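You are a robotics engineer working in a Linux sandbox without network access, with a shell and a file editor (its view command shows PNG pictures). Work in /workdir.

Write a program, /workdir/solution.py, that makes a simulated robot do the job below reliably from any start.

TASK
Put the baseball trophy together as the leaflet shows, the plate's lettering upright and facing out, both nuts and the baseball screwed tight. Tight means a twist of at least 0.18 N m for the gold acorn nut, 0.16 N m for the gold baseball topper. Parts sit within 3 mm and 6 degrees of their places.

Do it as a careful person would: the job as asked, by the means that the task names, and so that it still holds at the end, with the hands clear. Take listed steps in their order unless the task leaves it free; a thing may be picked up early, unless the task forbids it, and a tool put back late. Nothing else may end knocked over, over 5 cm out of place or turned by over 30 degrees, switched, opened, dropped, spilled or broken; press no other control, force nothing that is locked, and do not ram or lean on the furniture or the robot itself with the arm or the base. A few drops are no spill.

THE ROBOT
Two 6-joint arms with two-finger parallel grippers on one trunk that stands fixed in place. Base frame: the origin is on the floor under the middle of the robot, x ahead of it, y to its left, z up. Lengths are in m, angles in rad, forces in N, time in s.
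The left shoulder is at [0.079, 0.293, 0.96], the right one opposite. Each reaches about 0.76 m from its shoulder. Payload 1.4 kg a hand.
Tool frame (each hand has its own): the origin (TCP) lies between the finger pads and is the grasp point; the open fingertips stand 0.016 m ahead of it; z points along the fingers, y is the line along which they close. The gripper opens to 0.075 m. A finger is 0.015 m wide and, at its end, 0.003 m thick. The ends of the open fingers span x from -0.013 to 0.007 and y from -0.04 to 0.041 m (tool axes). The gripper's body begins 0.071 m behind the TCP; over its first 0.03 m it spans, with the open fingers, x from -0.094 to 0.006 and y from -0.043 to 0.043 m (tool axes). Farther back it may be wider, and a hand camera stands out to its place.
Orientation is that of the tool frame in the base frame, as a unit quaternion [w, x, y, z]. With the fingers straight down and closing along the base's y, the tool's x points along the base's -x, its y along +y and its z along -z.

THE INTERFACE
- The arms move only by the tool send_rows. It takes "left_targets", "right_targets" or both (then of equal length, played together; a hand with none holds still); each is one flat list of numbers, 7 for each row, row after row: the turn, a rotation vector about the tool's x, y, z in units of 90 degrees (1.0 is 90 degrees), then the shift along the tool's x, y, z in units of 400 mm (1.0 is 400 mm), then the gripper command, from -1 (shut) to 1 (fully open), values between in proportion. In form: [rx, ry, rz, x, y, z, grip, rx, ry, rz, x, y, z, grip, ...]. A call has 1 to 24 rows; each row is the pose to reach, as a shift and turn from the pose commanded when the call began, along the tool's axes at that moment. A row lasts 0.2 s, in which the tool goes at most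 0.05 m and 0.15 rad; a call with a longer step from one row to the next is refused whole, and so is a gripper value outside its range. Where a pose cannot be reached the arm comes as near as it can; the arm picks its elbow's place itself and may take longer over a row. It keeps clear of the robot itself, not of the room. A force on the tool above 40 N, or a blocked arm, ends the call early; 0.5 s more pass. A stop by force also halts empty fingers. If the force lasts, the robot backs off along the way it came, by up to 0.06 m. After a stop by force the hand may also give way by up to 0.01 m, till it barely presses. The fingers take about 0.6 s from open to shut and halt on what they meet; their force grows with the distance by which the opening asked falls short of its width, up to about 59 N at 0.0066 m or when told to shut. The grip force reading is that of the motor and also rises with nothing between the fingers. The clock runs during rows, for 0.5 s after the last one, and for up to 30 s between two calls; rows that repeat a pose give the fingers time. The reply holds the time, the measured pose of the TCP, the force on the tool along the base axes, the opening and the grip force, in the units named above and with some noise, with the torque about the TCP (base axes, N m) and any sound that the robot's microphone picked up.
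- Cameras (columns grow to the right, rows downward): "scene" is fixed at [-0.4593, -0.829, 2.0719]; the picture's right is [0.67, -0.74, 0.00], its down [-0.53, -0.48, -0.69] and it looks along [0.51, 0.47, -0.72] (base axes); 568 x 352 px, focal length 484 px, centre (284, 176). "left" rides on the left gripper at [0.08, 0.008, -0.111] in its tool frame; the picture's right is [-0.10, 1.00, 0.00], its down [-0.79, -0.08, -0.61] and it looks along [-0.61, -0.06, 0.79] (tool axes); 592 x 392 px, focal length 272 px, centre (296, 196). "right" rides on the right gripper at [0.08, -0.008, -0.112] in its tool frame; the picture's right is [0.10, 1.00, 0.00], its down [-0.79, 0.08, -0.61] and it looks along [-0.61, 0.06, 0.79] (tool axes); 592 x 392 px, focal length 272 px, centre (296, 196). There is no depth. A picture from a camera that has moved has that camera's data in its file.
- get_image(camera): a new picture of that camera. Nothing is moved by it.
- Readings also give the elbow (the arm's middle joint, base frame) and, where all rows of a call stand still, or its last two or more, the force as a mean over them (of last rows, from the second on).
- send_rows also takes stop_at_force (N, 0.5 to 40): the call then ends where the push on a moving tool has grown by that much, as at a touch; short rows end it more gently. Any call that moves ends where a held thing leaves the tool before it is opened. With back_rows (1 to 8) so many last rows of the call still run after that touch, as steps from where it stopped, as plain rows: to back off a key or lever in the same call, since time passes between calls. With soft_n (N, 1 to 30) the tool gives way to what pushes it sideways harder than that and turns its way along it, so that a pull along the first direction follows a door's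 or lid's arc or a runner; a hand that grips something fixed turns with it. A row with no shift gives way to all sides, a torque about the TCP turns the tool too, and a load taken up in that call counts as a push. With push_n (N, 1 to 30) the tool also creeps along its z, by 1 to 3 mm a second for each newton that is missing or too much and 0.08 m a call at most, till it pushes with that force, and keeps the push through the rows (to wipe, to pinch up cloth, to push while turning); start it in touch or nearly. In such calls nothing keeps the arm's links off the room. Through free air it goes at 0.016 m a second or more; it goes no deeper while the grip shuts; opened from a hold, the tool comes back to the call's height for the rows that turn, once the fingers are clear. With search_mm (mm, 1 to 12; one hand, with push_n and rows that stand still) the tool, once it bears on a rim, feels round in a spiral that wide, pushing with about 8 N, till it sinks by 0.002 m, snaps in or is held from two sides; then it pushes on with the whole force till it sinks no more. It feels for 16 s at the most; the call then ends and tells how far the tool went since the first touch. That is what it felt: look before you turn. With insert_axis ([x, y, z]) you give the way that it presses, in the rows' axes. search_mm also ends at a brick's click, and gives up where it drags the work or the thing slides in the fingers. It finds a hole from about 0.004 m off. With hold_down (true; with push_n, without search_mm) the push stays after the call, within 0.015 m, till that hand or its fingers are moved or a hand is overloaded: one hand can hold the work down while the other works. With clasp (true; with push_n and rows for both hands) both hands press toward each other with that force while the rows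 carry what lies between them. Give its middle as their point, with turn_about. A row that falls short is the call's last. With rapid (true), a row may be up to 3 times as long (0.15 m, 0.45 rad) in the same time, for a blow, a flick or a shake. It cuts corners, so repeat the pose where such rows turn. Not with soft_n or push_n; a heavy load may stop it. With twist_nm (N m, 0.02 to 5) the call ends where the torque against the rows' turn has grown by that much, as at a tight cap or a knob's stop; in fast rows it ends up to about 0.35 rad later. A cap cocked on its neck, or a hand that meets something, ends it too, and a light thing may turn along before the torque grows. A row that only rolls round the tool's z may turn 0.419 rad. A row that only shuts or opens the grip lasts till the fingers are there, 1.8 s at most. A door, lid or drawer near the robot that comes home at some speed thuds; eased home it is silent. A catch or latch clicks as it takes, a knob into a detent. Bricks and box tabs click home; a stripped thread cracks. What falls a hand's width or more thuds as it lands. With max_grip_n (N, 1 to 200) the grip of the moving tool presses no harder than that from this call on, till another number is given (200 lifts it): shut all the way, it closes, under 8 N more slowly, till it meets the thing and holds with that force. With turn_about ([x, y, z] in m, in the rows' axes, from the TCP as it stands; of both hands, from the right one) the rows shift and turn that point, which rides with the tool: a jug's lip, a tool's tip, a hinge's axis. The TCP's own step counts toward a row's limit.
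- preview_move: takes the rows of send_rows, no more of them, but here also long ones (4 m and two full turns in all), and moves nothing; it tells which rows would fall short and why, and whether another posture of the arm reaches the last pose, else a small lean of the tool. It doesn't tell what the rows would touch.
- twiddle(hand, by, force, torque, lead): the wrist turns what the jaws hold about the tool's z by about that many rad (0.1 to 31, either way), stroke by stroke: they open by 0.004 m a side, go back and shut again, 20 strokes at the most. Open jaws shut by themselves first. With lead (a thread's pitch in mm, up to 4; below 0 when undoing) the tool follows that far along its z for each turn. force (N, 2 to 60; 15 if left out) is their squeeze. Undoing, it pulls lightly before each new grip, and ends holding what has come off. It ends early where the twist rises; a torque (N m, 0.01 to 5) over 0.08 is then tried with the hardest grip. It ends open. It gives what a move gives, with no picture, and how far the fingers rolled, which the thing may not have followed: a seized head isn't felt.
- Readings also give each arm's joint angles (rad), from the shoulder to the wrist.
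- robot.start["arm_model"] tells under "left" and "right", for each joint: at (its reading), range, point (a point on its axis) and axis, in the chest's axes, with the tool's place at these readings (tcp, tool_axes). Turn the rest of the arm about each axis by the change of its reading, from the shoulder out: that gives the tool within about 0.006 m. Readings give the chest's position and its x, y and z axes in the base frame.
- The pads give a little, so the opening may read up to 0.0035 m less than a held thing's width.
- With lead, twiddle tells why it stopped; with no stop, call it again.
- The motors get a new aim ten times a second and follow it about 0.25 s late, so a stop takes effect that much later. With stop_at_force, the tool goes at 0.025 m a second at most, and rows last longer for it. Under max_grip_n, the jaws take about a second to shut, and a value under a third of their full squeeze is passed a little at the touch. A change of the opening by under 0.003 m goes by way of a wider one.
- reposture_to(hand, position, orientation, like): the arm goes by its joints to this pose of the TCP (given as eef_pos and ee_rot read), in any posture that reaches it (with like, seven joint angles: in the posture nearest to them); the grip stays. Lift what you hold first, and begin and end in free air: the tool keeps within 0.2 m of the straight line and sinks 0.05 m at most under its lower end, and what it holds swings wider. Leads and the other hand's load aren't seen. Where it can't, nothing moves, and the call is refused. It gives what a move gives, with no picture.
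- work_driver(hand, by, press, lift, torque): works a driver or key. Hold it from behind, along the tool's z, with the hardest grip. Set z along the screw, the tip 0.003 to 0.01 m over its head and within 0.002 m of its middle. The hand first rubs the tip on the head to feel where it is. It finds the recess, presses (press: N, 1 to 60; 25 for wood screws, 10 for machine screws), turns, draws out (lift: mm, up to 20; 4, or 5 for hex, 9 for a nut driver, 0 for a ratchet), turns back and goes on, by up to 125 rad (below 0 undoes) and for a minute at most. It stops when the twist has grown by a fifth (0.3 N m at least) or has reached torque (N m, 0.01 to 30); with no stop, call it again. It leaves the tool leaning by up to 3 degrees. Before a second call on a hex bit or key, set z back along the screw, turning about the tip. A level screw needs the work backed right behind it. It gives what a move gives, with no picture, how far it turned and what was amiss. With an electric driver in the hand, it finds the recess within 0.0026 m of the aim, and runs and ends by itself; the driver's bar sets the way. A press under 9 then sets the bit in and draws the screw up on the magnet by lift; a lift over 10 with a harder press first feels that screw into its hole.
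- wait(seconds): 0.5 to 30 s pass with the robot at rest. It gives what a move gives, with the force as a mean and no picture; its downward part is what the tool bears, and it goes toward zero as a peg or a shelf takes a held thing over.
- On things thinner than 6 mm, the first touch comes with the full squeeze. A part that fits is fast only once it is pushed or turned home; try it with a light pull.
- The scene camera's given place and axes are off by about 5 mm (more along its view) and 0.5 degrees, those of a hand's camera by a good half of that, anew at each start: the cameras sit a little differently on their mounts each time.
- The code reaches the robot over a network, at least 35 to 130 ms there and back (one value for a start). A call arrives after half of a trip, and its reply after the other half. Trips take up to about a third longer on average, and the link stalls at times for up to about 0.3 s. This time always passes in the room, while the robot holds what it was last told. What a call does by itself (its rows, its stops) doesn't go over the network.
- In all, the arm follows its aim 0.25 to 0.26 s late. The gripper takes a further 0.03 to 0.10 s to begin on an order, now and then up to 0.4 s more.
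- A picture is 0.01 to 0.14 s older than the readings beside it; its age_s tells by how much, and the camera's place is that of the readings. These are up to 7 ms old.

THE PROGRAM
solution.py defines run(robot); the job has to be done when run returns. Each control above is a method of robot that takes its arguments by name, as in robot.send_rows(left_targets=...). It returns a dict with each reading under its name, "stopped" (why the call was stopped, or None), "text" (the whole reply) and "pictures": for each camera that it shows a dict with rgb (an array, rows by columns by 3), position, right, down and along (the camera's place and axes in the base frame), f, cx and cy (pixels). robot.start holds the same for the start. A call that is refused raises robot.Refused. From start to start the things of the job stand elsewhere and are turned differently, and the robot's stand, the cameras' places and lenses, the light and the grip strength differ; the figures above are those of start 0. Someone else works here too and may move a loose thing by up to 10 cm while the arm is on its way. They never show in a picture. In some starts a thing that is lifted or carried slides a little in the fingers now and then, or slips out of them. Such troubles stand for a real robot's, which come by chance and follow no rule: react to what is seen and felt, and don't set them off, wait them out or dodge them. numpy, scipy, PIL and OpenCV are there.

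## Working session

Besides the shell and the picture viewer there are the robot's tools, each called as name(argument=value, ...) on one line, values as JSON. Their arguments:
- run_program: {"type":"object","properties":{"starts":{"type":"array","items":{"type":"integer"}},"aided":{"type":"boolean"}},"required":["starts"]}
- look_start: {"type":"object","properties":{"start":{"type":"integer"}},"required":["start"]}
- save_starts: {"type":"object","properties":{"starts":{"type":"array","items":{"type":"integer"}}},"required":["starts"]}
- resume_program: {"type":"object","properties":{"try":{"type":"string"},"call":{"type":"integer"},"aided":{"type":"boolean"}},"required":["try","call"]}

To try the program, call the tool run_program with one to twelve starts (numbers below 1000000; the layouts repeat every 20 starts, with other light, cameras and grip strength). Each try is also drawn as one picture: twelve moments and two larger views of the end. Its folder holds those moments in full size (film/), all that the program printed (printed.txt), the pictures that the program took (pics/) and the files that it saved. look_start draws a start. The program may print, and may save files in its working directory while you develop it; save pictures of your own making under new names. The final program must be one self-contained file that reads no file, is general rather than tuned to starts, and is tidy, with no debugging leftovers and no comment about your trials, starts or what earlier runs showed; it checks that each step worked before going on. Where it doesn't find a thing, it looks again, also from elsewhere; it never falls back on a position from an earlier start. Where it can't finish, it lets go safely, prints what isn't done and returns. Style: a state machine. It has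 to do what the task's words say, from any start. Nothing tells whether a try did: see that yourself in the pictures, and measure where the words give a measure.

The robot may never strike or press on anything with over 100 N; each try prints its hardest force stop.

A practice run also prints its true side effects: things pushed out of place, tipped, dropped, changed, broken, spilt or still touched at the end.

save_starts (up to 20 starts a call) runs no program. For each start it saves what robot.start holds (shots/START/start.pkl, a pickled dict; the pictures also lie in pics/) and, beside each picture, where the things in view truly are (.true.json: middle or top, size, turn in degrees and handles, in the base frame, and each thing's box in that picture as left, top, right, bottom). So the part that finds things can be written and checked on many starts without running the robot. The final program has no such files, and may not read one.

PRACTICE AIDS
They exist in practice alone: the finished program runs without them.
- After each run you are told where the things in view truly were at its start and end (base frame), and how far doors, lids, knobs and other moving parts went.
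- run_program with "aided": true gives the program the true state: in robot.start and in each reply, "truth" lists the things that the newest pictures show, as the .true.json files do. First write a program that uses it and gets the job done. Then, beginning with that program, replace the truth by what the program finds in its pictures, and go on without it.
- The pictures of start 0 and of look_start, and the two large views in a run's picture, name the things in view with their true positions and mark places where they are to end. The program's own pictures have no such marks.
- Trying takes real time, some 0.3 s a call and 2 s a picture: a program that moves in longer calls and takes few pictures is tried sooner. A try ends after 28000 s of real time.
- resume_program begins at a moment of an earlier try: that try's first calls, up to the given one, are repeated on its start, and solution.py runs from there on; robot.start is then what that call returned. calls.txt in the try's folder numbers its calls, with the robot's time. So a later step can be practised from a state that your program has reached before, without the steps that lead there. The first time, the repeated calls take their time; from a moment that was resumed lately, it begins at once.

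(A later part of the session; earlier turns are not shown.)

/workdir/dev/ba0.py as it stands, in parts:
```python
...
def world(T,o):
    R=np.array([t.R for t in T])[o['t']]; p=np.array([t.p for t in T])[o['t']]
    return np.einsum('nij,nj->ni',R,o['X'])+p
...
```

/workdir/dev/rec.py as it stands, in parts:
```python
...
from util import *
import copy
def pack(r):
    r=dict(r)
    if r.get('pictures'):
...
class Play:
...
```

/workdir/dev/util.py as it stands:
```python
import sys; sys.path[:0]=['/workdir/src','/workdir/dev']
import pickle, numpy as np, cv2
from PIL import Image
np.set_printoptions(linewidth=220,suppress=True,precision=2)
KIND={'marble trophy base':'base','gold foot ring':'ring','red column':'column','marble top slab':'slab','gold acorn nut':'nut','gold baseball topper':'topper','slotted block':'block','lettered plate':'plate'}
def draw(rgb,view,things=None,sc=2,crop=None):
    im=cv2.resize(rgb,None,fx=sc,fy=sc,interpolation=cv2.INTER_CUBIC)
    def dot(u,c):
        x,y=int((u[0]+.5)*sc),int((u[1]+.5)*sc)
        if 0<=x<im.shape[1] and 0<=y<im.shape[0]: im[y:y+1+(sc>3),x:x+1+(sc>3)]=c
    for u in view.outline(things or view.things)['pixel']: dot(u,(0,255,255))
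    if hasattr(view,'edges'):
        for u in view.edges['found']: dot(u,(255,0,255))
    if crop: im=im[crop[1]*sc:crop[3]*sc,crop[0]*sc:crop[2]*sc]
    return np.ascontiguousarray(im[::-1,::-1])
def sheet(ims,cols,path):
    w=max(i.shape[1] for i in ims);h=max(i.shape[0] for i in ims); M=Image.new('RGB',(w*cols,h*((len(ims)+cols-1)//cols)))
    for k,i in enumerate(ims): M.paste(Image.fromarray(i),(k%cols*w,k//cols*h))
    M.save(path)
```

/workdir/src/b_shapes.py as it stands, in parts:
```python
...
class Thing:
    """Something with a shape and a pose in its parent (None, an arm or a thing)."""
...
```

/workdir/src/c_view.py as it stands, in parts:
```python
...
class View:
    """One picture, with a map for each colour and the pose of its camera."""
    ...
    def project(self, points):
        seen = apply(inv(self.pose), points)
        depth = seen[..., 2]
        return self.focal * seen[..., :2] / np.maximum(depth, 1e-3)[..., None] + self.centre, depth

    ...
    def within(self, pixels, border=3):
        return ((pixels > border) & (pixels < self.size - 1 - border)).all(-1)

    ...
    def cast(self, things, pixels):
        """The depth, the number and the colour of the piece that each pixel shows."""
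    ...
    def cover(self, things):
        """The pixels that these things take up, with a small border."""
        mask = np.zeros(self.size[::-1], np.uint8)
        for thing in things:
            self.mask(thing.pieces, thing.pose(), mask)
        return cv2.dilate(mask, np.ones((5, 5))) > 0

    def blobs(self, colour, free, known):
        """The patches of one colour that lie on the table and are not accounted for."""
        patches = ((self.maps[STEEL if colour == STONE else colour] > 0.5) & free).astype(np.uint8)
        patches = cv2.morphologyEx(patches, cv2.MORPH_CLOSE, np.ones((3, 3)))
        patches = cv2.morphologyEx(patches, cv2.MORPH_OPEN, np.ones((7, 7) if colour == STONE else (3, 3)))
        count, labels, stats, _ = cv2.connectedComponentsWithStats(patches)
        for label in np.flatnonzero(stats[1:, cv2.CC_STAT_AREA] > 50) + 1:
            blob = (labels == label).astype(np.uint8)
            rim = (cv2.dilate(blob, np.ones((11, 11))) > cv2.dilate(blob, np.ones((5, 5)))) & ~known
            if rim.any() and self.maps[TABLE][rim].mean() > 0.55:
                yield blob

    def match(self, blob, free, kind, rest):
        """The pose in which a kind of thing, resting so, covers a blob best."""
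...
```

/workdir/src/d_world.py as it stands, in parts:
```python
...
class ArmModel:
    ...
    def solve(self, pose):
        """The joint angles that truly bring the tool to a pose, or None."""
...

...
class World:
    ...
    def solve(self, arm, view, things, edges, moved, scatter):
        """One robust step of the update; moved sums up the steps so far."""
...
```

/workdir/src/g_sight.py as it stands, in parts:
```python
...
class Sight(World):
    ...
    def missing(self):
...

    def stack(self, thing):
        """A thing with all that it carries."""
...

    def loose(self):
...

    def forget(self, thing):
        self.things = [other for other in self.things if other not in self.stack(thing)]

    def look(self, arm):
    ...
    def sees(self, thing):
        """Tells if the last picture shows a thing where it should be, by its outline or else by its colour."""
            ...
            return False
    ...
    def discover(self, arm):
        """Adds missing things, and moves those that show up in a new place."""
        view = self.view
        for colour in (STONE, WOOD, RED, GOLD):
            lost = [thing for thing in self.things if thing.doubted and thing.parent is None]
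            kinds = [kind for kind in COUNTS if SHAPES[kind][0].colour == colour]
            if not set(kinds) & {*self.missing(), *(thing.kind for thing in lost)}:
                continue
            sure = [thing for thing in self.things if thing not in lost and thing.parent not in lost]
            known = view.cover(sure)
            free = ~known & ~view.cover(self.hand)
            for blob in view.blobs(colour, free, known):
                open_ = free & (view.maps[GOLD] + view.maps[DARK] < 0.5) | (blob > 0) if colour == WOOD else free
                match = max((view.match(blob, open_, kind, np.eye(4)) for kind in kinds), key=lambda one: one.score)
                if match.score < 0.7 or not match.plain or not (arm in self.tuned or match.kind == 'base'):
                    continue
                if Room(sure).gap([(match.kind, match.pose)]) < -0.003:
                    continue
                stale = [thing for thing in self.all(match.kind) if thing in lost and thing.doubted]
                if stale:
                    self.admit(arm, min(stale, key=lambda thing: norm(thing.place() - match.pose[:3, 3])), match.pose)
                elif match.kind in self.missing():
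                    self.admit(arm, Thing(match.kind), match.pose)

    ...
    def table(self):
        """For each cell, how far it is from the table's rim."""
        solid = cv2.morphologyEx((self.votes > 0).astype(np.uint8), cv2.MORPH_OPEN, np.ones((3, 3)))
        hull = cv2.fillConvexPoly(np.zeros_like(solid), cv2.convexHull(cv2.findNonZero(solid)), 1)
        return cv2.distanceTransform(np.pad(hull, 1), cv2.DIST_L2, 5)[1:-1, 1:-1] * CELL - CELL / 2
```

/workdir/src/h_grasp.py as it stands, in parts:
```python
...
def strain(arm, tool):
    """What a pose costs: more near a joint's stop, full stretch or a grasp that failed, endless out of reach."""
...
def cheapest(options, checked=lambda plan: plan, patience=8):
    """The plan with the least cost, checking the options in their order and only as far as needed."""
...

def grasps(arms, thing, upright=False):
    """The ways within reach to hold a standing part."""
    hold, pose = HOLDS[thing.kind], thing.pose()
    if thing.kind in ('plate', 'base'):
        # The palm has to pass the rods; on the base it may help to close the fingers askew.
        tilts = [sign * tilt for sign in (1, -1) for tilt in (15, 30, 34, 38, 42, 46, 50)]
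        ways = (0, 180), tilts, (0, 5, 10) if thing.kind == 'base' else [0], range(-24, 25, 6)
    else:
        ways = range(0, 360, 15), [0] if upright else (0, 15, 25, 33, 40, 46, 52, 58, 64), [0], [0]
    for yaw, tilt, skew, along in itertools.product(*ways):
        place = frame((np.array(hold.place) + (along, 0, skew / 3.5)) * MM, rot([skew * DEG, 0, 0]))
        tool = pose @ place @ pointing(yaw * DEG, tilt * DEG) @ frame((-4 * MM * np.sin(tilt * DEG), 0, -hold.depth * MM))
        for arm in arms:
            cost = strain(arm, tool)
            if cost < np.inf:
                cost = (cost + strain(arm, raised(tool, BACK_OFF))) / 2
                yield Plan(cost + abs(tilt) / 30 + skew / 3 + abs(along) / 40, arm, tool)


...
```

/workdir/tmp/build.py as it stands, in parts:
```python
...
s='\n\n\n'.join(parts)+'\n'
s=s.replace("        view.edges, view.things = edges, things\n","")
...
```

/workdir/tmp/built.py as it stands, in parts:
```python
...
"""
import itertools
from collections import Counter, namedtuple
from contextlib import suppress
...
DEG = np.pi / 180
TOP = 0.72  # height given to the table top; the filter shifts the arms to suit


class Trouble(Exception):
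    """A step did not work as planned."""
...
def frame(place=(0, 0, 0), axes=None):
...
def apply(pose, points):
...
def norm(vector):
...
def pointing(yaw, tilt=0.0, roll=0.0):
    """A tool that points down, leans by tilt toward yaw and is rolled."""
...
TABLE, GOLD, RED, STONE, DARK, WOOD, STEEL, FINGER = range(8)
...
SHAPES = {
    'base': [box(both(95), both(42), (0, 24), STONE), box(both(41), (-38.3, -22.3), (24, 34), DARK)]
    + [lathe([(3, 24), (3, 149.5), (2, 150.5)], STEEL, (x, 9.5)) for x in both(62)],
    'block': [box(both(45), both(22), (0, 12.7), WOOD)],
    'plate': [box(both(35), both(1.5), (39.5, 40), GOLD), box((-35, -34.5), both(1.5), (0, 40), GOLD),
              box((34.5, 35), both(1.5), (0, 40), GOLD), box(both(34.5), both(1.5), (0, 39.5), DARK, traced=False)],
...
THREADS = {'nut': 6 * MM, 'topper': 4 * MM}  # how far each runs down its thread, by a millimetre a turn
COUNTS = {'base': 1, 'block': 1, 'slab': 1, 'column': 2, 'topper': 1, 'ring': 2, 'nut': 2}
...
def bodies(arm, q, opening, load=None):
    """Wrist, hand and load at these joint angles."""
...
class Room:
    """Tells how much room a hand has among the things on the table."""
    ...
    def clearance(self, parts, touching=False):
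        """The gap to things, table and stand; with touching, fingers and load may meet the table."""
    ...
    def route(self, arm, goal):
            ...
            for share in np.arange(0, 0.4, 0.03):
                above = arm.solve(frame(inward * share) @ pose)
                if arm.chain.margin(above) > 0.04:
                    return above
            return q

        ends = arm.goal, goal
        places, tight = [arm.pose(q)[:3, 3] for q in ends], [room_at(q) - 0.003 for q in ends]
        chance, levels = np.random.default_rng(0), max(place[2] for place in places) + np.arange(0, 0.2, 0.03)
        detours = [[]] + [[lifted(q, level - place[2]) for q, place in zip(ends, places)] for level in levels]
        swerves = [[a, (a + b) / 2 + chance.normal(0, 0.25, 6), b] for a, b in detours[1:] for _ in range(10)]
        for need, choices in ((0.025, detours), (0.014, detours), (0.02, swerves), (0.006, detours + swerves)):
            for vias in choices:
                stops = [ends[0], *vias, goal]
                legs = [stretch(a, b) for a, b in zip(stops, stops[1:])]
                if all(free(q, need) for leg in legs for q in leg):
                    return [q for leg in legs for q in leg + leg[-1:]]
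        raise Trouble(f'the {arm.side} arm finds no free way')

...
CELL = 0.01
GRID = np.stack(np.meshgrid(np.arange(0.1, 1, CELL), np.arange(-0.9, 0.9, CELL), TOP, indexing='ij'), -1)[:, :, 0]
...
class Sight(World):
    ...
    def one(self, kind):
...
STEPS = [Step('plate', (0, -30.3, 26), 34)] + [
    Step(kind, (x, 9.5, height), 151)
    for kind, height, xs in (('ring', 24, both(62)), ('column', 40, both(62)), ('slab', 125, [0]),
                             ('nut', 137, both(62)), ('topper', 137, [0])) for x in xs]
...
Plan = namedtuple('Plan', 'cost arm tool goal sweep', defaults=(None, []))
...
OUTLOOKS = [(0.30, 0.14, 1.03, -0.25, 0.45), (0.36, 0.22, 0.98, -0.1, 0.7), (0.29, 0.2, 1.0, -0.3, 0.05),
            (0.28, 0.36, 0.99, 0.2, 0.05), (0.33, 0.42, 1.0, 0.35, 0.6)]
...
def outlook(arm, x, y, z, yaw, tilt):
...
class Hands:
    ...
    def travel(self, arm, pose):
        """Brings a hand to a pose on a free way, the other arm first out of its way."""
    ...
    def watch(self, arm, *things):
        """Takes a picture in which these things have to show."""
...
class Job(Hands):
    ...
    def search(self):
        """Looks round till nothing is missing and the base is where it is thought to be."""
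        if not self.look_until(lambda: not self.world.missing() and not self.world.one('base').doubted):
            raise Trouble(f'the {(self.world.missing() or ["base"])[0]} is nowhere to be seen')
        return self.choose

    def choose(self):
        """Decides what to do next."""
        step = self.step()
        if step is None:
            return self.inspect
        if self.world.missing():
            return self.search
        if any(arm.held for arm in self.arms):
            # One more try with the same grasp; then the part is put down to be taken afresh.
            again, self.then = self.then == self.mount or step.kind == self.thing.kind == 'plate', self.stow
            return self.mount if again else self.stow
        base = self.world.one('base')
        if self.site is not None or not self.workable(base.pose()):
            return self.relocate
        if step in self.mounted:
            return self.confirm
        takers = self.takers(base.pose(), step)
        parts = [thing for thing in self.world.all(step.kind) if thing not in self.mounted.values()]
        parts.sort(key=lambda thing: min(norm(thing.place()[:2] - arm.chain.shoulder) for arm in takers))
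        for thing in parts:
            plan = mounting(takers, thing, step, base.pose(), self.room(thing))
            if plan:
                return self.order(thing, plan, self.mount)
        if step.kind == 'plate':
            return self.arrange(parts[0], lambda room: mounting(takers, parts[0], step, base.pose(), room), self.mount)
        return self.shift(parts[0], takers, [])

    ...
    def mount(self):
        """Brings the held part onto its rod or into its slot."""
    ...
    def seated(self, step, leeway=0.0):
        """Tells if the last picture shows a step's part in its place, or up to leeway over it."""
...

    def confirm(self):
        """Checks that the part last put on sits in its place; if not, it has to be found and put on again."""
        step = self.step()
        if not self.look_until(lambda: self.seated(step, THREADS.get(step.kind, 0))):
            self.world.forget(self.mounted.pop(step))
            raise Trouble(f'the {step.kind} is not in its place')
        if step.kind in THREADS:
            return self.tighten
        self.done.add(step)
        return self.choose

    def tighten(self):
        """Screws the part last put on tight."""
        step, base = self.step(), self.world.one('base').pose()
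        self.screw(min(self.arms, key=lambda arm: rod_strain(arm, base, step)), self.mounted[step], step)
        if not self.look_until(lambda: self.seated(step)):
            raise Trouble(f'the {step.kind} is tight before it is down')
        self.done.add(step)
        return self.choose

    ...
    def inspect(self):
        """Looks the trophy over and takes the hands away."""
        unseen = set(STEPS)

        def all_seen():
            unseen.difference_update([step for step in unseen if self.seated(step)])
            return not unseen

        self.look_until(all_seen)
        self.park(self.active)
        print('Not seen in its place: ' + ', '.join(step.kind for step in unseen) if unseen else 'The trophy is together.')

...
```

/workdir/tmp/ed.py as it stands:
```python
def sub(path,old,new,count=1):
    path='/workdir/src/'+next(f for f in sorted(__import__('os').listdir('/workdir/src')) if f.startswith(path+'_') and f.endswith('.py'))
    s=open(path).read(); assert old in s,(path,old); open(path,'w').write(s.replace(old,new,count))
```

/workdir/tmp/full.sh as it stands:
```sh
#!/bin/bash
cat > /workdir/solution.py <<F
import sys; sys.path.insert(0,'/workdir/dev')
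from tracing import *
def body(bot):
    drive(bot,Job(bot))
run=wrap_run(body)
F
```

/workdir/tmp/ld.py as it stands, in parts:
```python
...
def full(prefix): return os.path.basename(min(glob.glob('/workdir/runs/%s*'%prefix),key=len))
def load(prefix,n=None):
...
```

```bash
cd /workdir/tmp; python - <<'E'
from ed import sub
sub('a',"import itertools\n","import copy\nimport itertools\n")
sub('a',"TOP = 0.72  # height given to the table top; the filter shifts the arms to suit\n","TOP = 0.72  # height given to the table top; the filter shifts the arms to suit\nCHANCE = np.random.default_rng(0)\n")
sub('f',"""        chance, levels = np.random.default_rng(0), max(place[2] for place in places) + np.arange(0, 0.2, 0.03)
""","""        levels = max(place[2] for place in places) + np.arange(0, 0.2, 0.03)
""")
sub('f',"chance.normal","CHANCE.normal")
sub('g',"""    def forget(self, thing):
        self.things = [other for other in self.things if other not in self.stack(thing)]
""","""    def doubts(self):
        return [thing for thing in self.things if thing.doubted and thing.parent is None]

    def forget(self, thing):
        self.things = [other for other in self.things if other not in self.stack(thing)]
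        self.unseen += 0.2 + np.exp(-(norm(GRID[..., :2] - thing.place()[:2]) / 0.15) ** 2)

    def leads(self):
        \"\"\"Points worth looking at: things in doubt, or else table within reach that has not shown bare of late.\"\"\"
        if self.doubts():
            return Room(self.doubts()).points
        reach = np.min([norm(GRID[..., :2] - arm.chain.shoulder) for arm in self.arms], 0)
        taken = cKDTree(Room(self.things).points[:, :2]).query(GRID[..., :2])[0] < 0.012
        weights = (self.unseen * (self.table() > CELL) * (reach < 0.8) * ~taken).ravel()
        return CHANCE.choice(GRID.reshape(-1, 3), 300, p=weights / weights.sum())
""")
sub('g',"""            lost = [thing for thing in self.things if thing.doubted and thing.parent is None]
            kinds = [kind for kind in COUNTS if SHAPES[kind][0].colour == colour]
""","""            lost, kinds = self.doubts(), [kind for kind in COUNTS if SHAPES[kind][0].colour == colour]
""")
sub('g',"""            free = ~known & ~view.cover(self.hand)
""","""            free = ~known & ~view.cover(self.hand) & (view.over_table | (colour != STONE))
""")
sub('g',"""        solid = cv2.morphologyEx((self.votes > 0).astype(np.uint8), cv2.MORPH_OPEN, np.ones((3, 3)))
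        hull = cv2.fillConvexPoly(np.zeros_like(solid), cv2.convexHull(cv2.findNonZero(solid)), 1)
        return cv2.distanceTransform(np.pad(hull, 1), cv2.DIST_L2, 5)[1:-1, 1:-1] * CELL - CELL / 2
""","""        solid = cv2.morphologyEx(np.pad(self.votes > 0, 30).astype(np.uint8), cv2.MORPH_OPEN, np.ones((3, 3)))
        solid = cv2.morphologyEx(solid, cv2.MORPH_CLOSE, np.ones((27, 27)))
        return cv2.distanceTransform(solid, cv2.DIST_L2, 5)[30:-30, 30:-30] * CELL - CELL / 2
""")
sub('c',"self.maps[TABLE][rim].mean() > 0.55","self.maps[TABLE][rim].mean() > (0.65 if colour == STONE else 0.55)")
sub('h',"""def grasps(arms, thing, upright=False):""","""def vantage(world, arms, active, targets):
    \"\"\"A pose high over the table from which a hand's camera has a good view of the targets.\"\"\"
    things = [thing for thing in world.things if thing.parent not in arms]
    room, view, plans, targets = Room(things), copy.copy(world.view), [], CHANCE.choice(targets, 200)
    for _ in range(2000):
        arm, (yaw, slant, distance) = CHANCE.choice(arms), CHANCE.uniform((-2.2, 5 * DEG, 0.25), (2.2, 65 * DEG, 0.6))
        eye = apply(frame(CHANCE.choice(targets)) @ pointing(yaw, slant), (0, 0, -distance))
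        tool = frame(eye) @ pointing(yaw, slant - 22 * DEG) @ frame(-arm.mount[:3, 3])
        if tool[0, 3] < 0.24 or tool[2, 3] < TOP + 0.2 or norm(tool[:2, 3] - arm.chain.shoulder) > 0.5 or strain(arm, tool) > 1.2:
            continue
        parts = bodies(arm, arm.solve(tool), arm.gap, arm.held)
        if room.clearance(parts) < 0.03:
            continue
        view.pose = tool @ arm.mount
        pixels, depth = view.project(targets)
        hand = [Thing(*part) for part in parts if part.kind not in ('camera', 'wrist')]
        shown = view.within(pixels, 40) & (view.cast(things + hand, pixels)[0] > depth - 0.004)
        worth = (shown * np.minimum(1, 0.3 / norm(targets - eye))).sum() * CHANCE.uniform(0.6, 1) * (1 + 0.2 * (arm is active))
        plans.append(Plan(-worth, arm, tool))
        if len(plans) == 30:
            break
    return cheapest(plans)


def grasps(arms, thing, upright=False):""")
sub('i','''        for thing in things:
            if not self.world.sees(thing):
                raise Trouble(f'the {thing.kind} is not where it should be')

    def look_until(self, satisfied):
        """Looks from where the hand is, then from one outlook after another; tells if that sufficed."""
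        self.watch(self.active)
        for arm, place in itertools.product(sorted(self.arms, key=lambda arm: arm is not self.active), OUTLOOKS):
            if satisfied():
                return True
            self.travel(arm, outlook(arm, *place))
            self.watch(arm)
        return satisfied()
''','''        for thing in things:
            if not self.world.sees(thing):
                thing.doubted = True
                raise Trouble(f'the {thing.kind} is not where it should be')

    def look_until(self, satisfied, targets):
        """Looks from where the hand is, then at the targets from one side after another; tells if that sufficed."""
        self.watch(self.active)
        for _ in range(10):
            if satisfied():
                return True
            plan = vantage(self.world, self.arms, self.active, targets())
            if plan:
                self.travel(plan.arm, plan.tool)
                self.watch(plan.arm)
        return satisfied()
''')
sub('j','''        """Looks round till nothing is missing and the base is where it is thought to be."""
        if not self.look_until(lambda: not self.world.missing() and not self.world.one('base').doubted):
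            raise Trouble(f'the {(self.world.missing() or ["base"])[0]} is nowhere to be seen')
        return self.choose
''','''        """Looks round till nothing is missing and all is where it is thought to be."""
        if not self.look_until(lambda: not self.world.missing() and not self.world.doubts(), self.world.leads):
            for thing in set(self.world.doubts()) & set(self.world.loose()):
                self.world.forget(thing)
            raise Trouble(f'the {[*self.world.missing(), *(thing.kind for thing in self.world.doubts())][0]} is not to be seen')
        return self.choose
''')
sub('j',"""        if self.world.missing():
            return self.search""","""        if self.world.missing() or self.world.doubts():
            return self.search""")
sub('j','''    def confirm(self):
        """Checks that the part last put on sits in its place; if not, it has to be found and put on again."""
        step = self.step()
        if not self.look_until(lambda: self.seated(step, THREADS.get(step.kind, 0))):
''','''    def unseated(self, steps, leeway=0.0):
        """Looks at the parts of these steps till each has shown in its place; returns the steps left over."""
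        left = list(steps)

        def all_seen():
            left[:] = [step for step in left if not self.seated(step, leeway)]
            return not left

        self.look_until(all_seen, lambda: Room([self.mounted[left[0]]]).points)
        return left

    def confirm(self):
        """Checks that the part last put on sits in its place; if not, it has to be found and put on again."""
        step = self.step()
        if self.unseated([step], THREADS.get(step.kind, 0)):
''')
sub('j',"if not self.look_until(lambda: self.seated(step)):","if self.unseated([step]):")
sub('j','''        unseen = set(STEPS)

        def all_seen():
            unseen.difference_update([step for step in unseen if self.seated(step)])
            return not unseen

        self.look_until(all_seen)
''','''        unseen = self.unseated(STEPS)
''')
E
python build.py; cat > t25.py <<'E'
from ld import *
# vantage dry runs at a checkpoint
for spec in sys.argv[1:]:
    run,n=spec.split(':'); job=load(run,int(n)); W=job.world
    bot=Play(full(run)); W.view=View(bot.start['pictures']['left'])
    for name,tg in [('leads',W.leads())]+[(s.kind,Room([T]).points) for s,T in job.mounted.items()]:
        for _ in range(2):
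            t=time.time(); p=vantage(W,job.arms,job.active,tg)
            print(name,np.round(tg.mean(0),2),p and (p.arm.side,round(-p.cost),np.round(p.tool[:3,3],2),np.round(p.tool[:3,2],2),np.round(p.arm.solve(p.tool)[4:],1)),'%.1fs'%(time.time()-t))
E
python t25.py 030_start12:576 030_start7:22
```

```text
undefined set()
unused []
1855 lines; longest 142
leads [ 0.58 -0.13  0.72] ('right', 52, array([ 0.38, -0.04,  0.96]), array([ 0.23, -0.15, -0.96]), array([1.8, 1.3])) 0.4s
leads [ 0.58 -0.13  0.72] ('left', 56, array([0.24, 0.19, 0.92]), array([ 0.37, -0.4 , -0.84]), array([ 1.3, -0.4])) 0.4s
plate [ 0.32 -0.16  0.77] ('right', 184, array([ 0.28, -0.12,  0.97]), array([ 0.04, -0.02, -1.  ]), array([1.6, 1.1])) 0.4s
plate [ 0.32 -0.16  0.77] ('right', 182, array([ 0.25, -0.08,  0.93]), array([ 0.24, -0.11, -0.97]), array([1.8, 1.3])) 0.3s
ring [ 0.37 -0.1   0.75] ('right', 87, array([ 0.32, -0.06,  0.93]), array([ 0.23, -0.14, -0.96]), array([1.8, 1.3])) 0.2s
ring [ 0.37 -0.1   0.75] ('right', 91, array([ 0.34, -0.05,  0.93]), array([ 0., -0., -1.]), array([1.6, 1.6])) 0.3s
ring [ 0.35 -0.23  0.75] ('right', 110, array([ 0.37, -0.26,  0.93]), array([ 0.01, -0.03, -1.  ]), array([ 1.6, -1.6])) 0.3s
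ring [ 0.35 -0.23  0.75] ('right', 90, array([ 0.3 , -0.27,  0.95]), array([ 0.01,  0.01, -1.  ]), array([ 1.6, -0.9])) 0.4s
column [ 0.37 -0.1   0.8 ] ('left', 66, array([0.29, 0.04, 0.94]), array([ 0.28, -0.52, -0.81]), array([ 1.4, -0.3])) 0.3s
column [ 0.37 -0.1   0.8 ] ('right', 73, array([ 0.32, -0.01,  0.96]), array([ 0.15, -0.2 , -0.97]), array([1.8, 1.8])) 0.4s
column [ 0.35 -0.23  0.8 ] ('right', 85, array([ 0.24, -0.19,  0.93]), array([ 0.5 , -0.19, -0.84]), array([2.1, 1.1])) 0.4s
column [ 0.35 -0.23  0.8 ] ('right', 89, array([ 0.32, -0.28,  0.94]), array([ 0.12,  0.21, -0.97]), array([ 1.4, -0.9])) 0.4s
slab [ 0.36 -0.16  0.85] ('right', 72, array([ 0.28, -0.24,  0.95]), array([ 0.35,  0.52, -0.78]), array([ 1. , -0.8])) 0.4s
slab [ 0.36 -0.16  0.85] ('right', 80, array([ 0.29, -0.16,  1.  ]), array([ 0.33,  0.06, -0.94]), array([1.7, 0.4])) 0.4s
nut [ 0.37 -0.1   0.87] ('right', 129, array([ 0.32, -0.05,  0.97]), array([ 0.46, -0.24, -0.85]), array([2.1, 1.4])) 0.3s
nut [ 0.37 -0.1   0.87] ('right', 146, array([ 0.38, -0.1 ,  1.  ]), array([-0.1 ,  0.22, -0.97]), array([1.3, 1.5])) 0.3s
nut [ 0.35 -0.23  0.87] ('right', 143, array([ 0.38, -0.22,  0.98]), array([-0.16,  0.17, -0.97]), array([1.4, 0.9])) 0.4s
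nut [ 0.35 -0.23  0.87] ('right', 155, array([ 0.33, -0.2 ,  1.01]), array([ 0.14, -0.08, -0.99]), array([1.7, 0.8])) 0.3s
topper [ 0.36 -0.16  0.9 ] ('right', 113, array([ 0.31, -0.21,  1.04]), array([ 0.11,  0.19, -0.98]), array([ 1.4, -0.6])) 0.5s
topper [ 0.36 -0.16  0.9 ] ('right', 112, array([ 0.25, -0.18,  1.01]), array([ 0.62,  0.15, -0.77]), array([1.9, 0.4])) 0.4s
leads [ 0.59 -0.06  0.72] ('right', 59, array([ 0.33, -0.45,  1.  ]), array([ 0.35,  0.29, -0.89]), array([ 1.1, -1.2])) 0.4s
leads [ 0.59 -0.06  0.72] ('left', 67, array([0.29, 0.27, 0.94]), array([ 0.54, -0.36, -0.76]), array([ 1.2, -0.6])) 0.3s
```

```bash
cd /workdir/tmp; python - <<'E'
from ed import sub
sub('h',"tool[0, 3] < 0.24","tool[0, 3] < 0.28")
sub('g',"(self.unseen * (self.table() > CELL) * (reach < 0.8) * ~taken).ravel()","((self.unseen * (self.table() > CELL) * ~taken + 1e-6) * (reach < 0.8)).ravel()")
E
python t25.py 030_start12:576 | head -4; python t23.py 030_start{7,8,9,11,12,13,15,18,19,21,22,23}; python t19.py 2>&1 | tail -25 | cut -c1-220
```

```text
leads [ 0.58 -0.13  0.72] ('right', 53, array([ 0.45, -0.33,  0.95]), array([ 0.36,  0.51, -0.78]), array([ 1. , -1.1])) 0.5s
leads [ 0.58 -0.13  0.72] ('right', 60, array([ 0.32, -0.6 ,  0.93]), array([ 0.56,  0.2 , -0.8 ]), array([ 1. , -1.3])) 0.5s
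plate [ 0.32 -0.16  0.77] ('right', 164, array([ 0.33, -0.14,  1.  ]), array([-0.04,  0.17, -0.99]), array([1.4, 1.7])) 0.7s
plate [ 0.32 -0.16  0.77] ('right', 171, array([ 0.29, -0.12,  0.98]), array([ 0.01, -0.01, -1.  ]), array([1.6, 1. ])) 0.7s
030_start7 choose missing ['ring'] 7s ba4 bl5 pl5 co5 co4 ri5 to4 nu5 nu5 sl4
030_start8 choose missing [] 6s ba9 bl11 pl11 co6 to8 nu11 ri8 ri11 co12 sl5 nu5
030_start9 choose missing ['nut'] 7s ba1 bl3 pl4 co1 ri1 nu2 to1 co4 ri1 sl3
030_start11 choose missing [] 7s ba6 bl5 pl5 co6 nu5 to6 ri6 co5 nu5 ri5 sl5
030_start12 choose missing [] 6s ba5 bl5 pl5 co6 ri5 to6 ri5 co5 nu5 sl5 nu6
030_start13 choose missing [] 6s ba3 bl4 pl4 ri3 nu4 ri4 to6 co6 nu3 sl2 co2
030_start15 choose missing [] 7s ba6 bl5 pl6 co5 to6 ri5 ri8 sl7 nu9 co9 nu4
030_start18 choose missing [] 5s ba4 bl4 pl4 co6 ri5 nu6 nu5 ri5 to5 co6 sl5
030_start19 choose missing [] 7s ba4 bl5 pl4 co2 ri2 ri5 to6 nu5 sl2 co3 nu2
030_start21 choose missing [] 6s ba2 bl3 pl3 co2 ri2 to3 nu1 sl1 nu3 ri4 co3
030_start22 choose missing [] 7s ba1 bl2 pl2 ri2 to3 co1 sl3 co3 nu2 ri2 nu2
030_start23 choose missing [] 7s ba10 bl11 pl11 co9 co10 nu10 ri9 to11 nu12 sl8 ri10
0 1s !!! there is no site for the base
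1 1s !!! there is no site for the base
2 0s !!! there is no site for the base
3 1s !!! there is no site for the base
4 1s !!! there is no site for the base
5 1s !!! there is no site for the base
6 1s !!! there is no site for the base
7 1s !!! there is no site for the base
8 1s !!! there is no site for the base
9 1s !!! there is no site for the base
10 1s !!! there is no site for the base
11 1s !!! there is no site for the base
12 1s !!! there is no site for the base
13 1s !!! there is no site for the base
14 1s !!! there is no site for the base
15 1s !!! there is no site for the base
16 1s !!! there is no site for the base
17 1s !!! there is no site for the base
18 1s !!! there is no site for the base
19 1s !!! there is no site for the base
```

```bash
cd /workdir/tmp; cat t19.py
```

```text
# dry run of the planner over the 20 layouts
from fake import *
import time
for s in map(int,sys.argv[1:]) if sys.argv[1:] else range(20):
    t0=time.time(); J=Job(bot(s)); W=J.world; fill(W,s); J.state=J.choose; out=[]
    try:
      for k in range(50):
        if J.state is None or len(out)>22: break
        if J.state==J.fetch:
            p,T=J.plan,J.thing; tilt=round(np.degrees(np.arccos(min(1,-p.tool[2,2]))))
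            if J.then==J.mount:
                out.append('%s%s%s/%.1f'%(T.kind[:2].upper(),p.arm.side[0],tilt or '',p.cost)); J.mounted[J.step()]=T; W.put(T,p.goal,W.one('base'),SEATED)
            else:
                out.append('%s%s%d>(%.2f,%.2f%s)/%.1f'%(T.kind[:2],p.arm.side[0],tilt,*p.goal[:2,3],',%d'%(heading(p.goal)/DEG) if T.kind=='base' else '',p.cost)); W.put(T,p.goal,None,STANDING)
                if J.then==J.haul: J.site=None
            J.state=J.choose
        elif J.state==J.confirm: J.done.add(J.step()); J.state=J.choose
        elif J.state==J.inspect: break
        else: J.state=J.state()
    except Trouble as e: out.append('!!! '+str(e))
    print(s,'%ds'%(time.time()-t0),*out,flush=True)
```

```bash
cd /workdir/tmp; cat fake.py
```

```text
import sys; sys.path.insert(0,'/workdir/dev')
from util import *
import json,glob
from j_job import *
BASES={8:(0.575,-0.128),12:(0.54,-0.234),17:(0.575,-0.234),18:(0.61,-0.128)}
def layout(s):
    d={}
    for f in glob.glob(f'/workdir/shots/{s}/pics/*.true.json'):
        for t in json.load(open(f))['things']: d[(t['name'],tuple(t['centre']))]=t
    T=[t for t in d.values() if t['name'] in KIND]
    if s in BASES: T.append(dict(name='marble trophy base',centre=BASES[s],yaw=-93))
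    if not any('block' in t['name'] for t in T): T.append(dict([t for t in T if 'plate' in t['name']][0],name='slotted block'))
    return T
class Bot:
    class Refused(Exception): pass
def fill(W,s):
    for t in sorted(layout(s),key=lambda t:'plate' in t['name']):
        k=KIND[t['name']]; P=frame([*t['centre'][:2],TOP])@spin(t['yaw']*DEG)
        if k=='plate': W.put(Thing(k),P@IN_BLOCK,W.one('block'),SEATED)
        else: W.put(Thing(k),P,None,STANDING)
    L=apply(inv(W.one('base').pose()),GRID); W.bare=(abs(L[...,0])<.6)&(L[...,1]>-.24)&((L[...,1]<.18)|((L[...,1]<.4)&(abs(L[...,0])>.24)))
def bot(s):
    b=Bot(); b.start=pickle.load(open(f'/workdir/shots/{s}/start.pkl','rb')); return b
```

```bash
cd /workdir/tmp; sed -i 's/W.bare=(abs(L\[...,0\])<.6)&(L\[...,1\]>-.24)&((L\[...,1\]<.18)|((L\[...,1\]<.4)&(abs(L\[...,0\])>.24)))/W.votes=1.*((abs(L[...,0])<.6)\&(L[...,1]>-.24)\&((L[...,1]<.18)|((L[...,1]<.4)\&(abs(L[...,0])>.24))))/' fake.py; python t19.py 2>&1 | cut -c1-330
```

```text
0 16s slr0>(0.48,-0.46)/0.9 nur0>(0.44,-0.36)/0.7 bar30>(0.40,-0.18,-93)/2.6 PLl30/3.2 rir33>(0.50,-0.30)/1.8 RIr/0.3 ril25>(0.48,0.00)/3.9 RIr/1.1 COr/0.4 COr/0.2 SLr/0.1 NUr/0.3 nul0>(0.40,0.00)/1.1 NUr/0.3 tol40>(0.40,0.00)/2.3
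1 12s rir0>(0.42,-0.52)/0.4 bar46>(0.42,-0.20,-93)/3.8 PLl42/4.6 RIr/0.3 ril33>(0.42,-0.04)/2.5 RIr/0.2 COr/1.1 col64>(0.42,-0.04)/4.3 COr/0.2 SLr/0.3 nur33>(0.46,-0.38)/1.4 NUr/0.3 nul0>(0.42,-0.04)/2.1 NUr/0.3 tor33>(0.44,-0.40)/1.6 TOr/0.1
2 11s bar30>(0.34,0.02,-93)/2.1 PLr30/2.9 RIl/1.1 RIr/0.9 col25>(0.48,0.26)/1.4 COl/0.3 COr/0.4 slr0>(0.48,-0.06)/4.2 sll25>(0.50,0.20)/2.0 SLl/0.2 NUl/0.4 NUr/0.4 TOl/0.3
3 12s nur0>(0.40,-0.42)/0.2 rir0>(0.40,-0.52)/0.3 bar16>(0.40,-0.18,-93)/4.3 PLr34/4.1 RIr/0.3 ril33>(0.52,-0.06)/4.3 RIr/1.1 COr/0.4 COr/0.4 SLr/1.1 NUr/0.3 nul25>(0.40,0.00)/1.7 NUr/0.3 tol0>(0.40,0.00)/1.2 TOr/0.1
4 20s cor0>(0.34,-0.58)/0.4 bar30>(0.36,-0.18,-93)/2.3 PLl30/3.4 RIr/0.3 ril33>(0.38,0.00)/1.6 RIr/0.2 COr/0.3 col0>(0.38,0.00)/0.7 COr/0.2 SLr/0.1 nul0>(0.38,0.00)/0.5 NUr/0.4 nur25>(0.46,-0.32)/1.0 NUr/0.3 tol33>(0.38,0.00)/1.9 TOr/0.1
5 11s bar30>(0.34,-0.10,-93)/2.7 PLr30/2.9 RIr/0.4 ril33>(0.46,-0.10)/2.2 RIr/0.3 COr/0.4 COr/0.5 SLr/0.2 NUr/0.8 nur40>(0.46,-0.24)/1.6 NUr/0.3 tor58>(0.46,-0.24)/2.6 TOr/0.1
6 16s cor0>(0.44,-0.46)/0.4 bar30>(0.34,-0.16,-93)/2.5 PLl30/2.9 RIr/0.6 RIr/0.4 COr/0.3 cor40>(0.44,-0.44)/1.5 COr/0.2 SLr/0.1 NUr/0.5 nul15>(0.44,-0.06)/2.0 NUr/0.5 tor46>(0.46,-0.30)/1.9 TOr/0.1
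7 19s slr0>(0.44,-0.54)/1.1 rir0>(0.52,-0.40)/3.9 bar30>(0.40,-0.34,-103)/3.0 PLr30/4.0 RIr/0.4 cor0>(0.40,-0.20)/0.8 cor58>(0.50,-0.20)/3.1 ril46>(0.40,-0.12)/3.4 RIr/0.8 COr/0.2 COr/0.1 SLr/0.0 nur25>(0.44,-0.16)/1.3 NUr/0.3 nur46>(0.42,-0.14)/2.4 NUr/0.2
8 17s slr0>(0.38,-0.58)/1.9 tor0>(0.44,-0.40)/0.8 bar30>(0.40,-0.18,-93)/2.4 PLl30/3.2 rir25>(0.50,-0.32)/1.5 RIr/0.3 ril25>(0.40,0.00)/1.9 RIr/0.2 COr/0.6 col58>(0.40,0.00)/2.8 COr/0.2 SLr/0.2 NUr/0.4 nul0>(0.40,0.00)/0.8 NUr/0.3
9 18s rir0>(0.38,-0.52)/0.4 cor0>(0.40,-0.44)/0.7 bar30>(0.40,-0.22,-93)/2.9 PLr50/5.2 RIr/0.3 ril15>(0.42,-0.04)/1.1 RIr/0.3 COr/0.3 col40>(0.40,-0.04)/1.8 COr/0.1 SLr/0.1 NUr/1.1 nul15>(0.40,-0.02)/1.3 NUr/0.3 tol0>(0.40,0.00)/0.8
10 17s slr0>(0.44,-0.40)/0.2 bar30>(0.34,-0.16,-93)/2.1 PLl30/2.8 RIr/0.9 ril0>(0.34,0.00)/1.0 RIr/0.3 COr/0.9 col0>(0.34,0.00)/0.5 COr/0.2 SLr/0.1 NUr/0.9 nur25>(0.46,-0.30)/1.0 NUr/0.3 tol0>(0.36,0.04)/0.8 TOr/0.1
11 19s nur0>(0.34,-0.60)/0.4 rir0>(0.40,-0.56)/1.2 bar30>(0.38,-0.20,-93)/2.9 PLl30/2.8 RIr/0.3 rir33>(0.48,-0.34)/1.6 RIr/0.2 cor52>(0.48,-0.34)/2.1 COr/0.2 col40>(0.36,-0.04)/2.3 COr/0.2 SLr/0.2 NUr/0.3 nul0>(0.36,-0.02)/1.4 NUr/0.3
12 13s nur0>(0.34,-0.48)/0.5 rir15>(0.38,0.00)/2.0 bar30>(0.38,-0.22,-93)/3.0 PLl34/3.4 RIr/0.3 RIr/1.0 COr/0.2 col40>(0.38,0.02)/2.0 COr/0.2 SLr/0.2 NUr/0.3 nul15>(0.38,0.02)/1.1 NUr/0.2 TOr/0.5
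13 18s slr0>(0.44,-0.52)/0.5 cor0>(0.38,-0.46)/0.6 bar30>(0.40,-0.24,-93)/2.8 PLr15/3.4 RIr/0.8 ril15>(0.40,-0.08)/1.5 RIr/0.2 COr/0.2 col58>(0.40,-0.08)/3.0 COr/0.1 SLr/0.0 nul15>(0.40,-0.08)/1.4 NUr/0.3 nur33>(0.44,-0.42)/1.3 NUr/0.2
14 11s bar30>(0.36,-0.20,-103)/2.6 PLr30/3.0 RIr/0.8 RIr/1.5 COr/0.9 col25>(0.44,-0.06)/1.8 COr/0.2 SLr/0.2 NUr/1.8 nur33>(0.46,-0.34)/1.7 NUr/0.3 tol0>(0.36,0.12)/3.1 TOr/1.0
15 15s rir0>(0.34,-0.60)/0.6 bar30>(0.34,-0.16,-93)/2.8 PLl30/2.7 RIr/0.4 rir25>(0.46,-0.24)/1.1 RIr/0.3 COr/0.8 COr/0.7 SLr/0.2 NUr/0.6 nul0>(0.32,0.06)/1.9 NUr/0.3 TOr/0.1
16 14s bal30>(0.38,-0.20,-83)/2.0 PLl30/2.5 RIr/0.3 RIr/0.5 COr/0.2 COr/1.1 SLr/0.1 NUr/0.7 nul25>(0.38,-0.02)/1.2 NUr/0.2 tol0>(0.38,0.02)/0.6 TOr/0.0
17 19s tor0>(0.38,-0.62)/1.6 bar30>(0.40,-0.26,-93)/2.7 PLr15/4.1 RIr/0.5 rir25>(0.50,-0.36)/2.0 RIr/0.3 cor33>(0.50,-0.34)/1.8 COr/0.3 col15>(0.38,-0.08)/1.8 COr/0.1 SLr/0.0 nur25>(0.44,-0.44)/1.3 NUr/0.3 !!! the nut is out of reach
18 13s rir0>(0.42,-0.56)/1.1 slr0>(0.48,-0.50)/3.7 bar30>(0.42,-0.24,-93)/3.4 PLr30/3.5 RIr/0.3 ril40>(0.44,-0.06)/2.0 RIr/0.2 COr/1.0 col58>(0.44,-0.06)/2.6 COr/0.1 SLr/0.5 nur25>(0.44,-0.44)/1.0 NUr/0.3 nul0>(0.42,-0.04)/1.8 NUr/0.2
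19 14s cor0>(0.38,-0.40)/0.3 bar30>(0.36,-0.16,-93)/2.6 PLl30/3.1 RIr/0.4 rir33>(0.48,-0.26)/1.6 RIr/0.3 COr/0.3 cor33>(0.46,-0.30)/1.3 COr/0.2 SLr/1.3 NUr/0.4 nul33>(0.34,0.04)/2.7 NUr/0.3 tor58>(0.46,-0.34)/2.8 TOr/0.1
```

```bash
cd /workdir; python tmp/build.py; mkdir -p bak/src_4 && cp src/*.py bak/src_4/; bash tmp/full.sh; cat solution.py
```

```text
undefined set()
unused []
1855 lines; longest 142
import sys; sys.path.insert(0,'/workdir/dev')
from tracing import *
def body(bot):
    drive(bot,Job(bot))
run=wrap_run(body)
```

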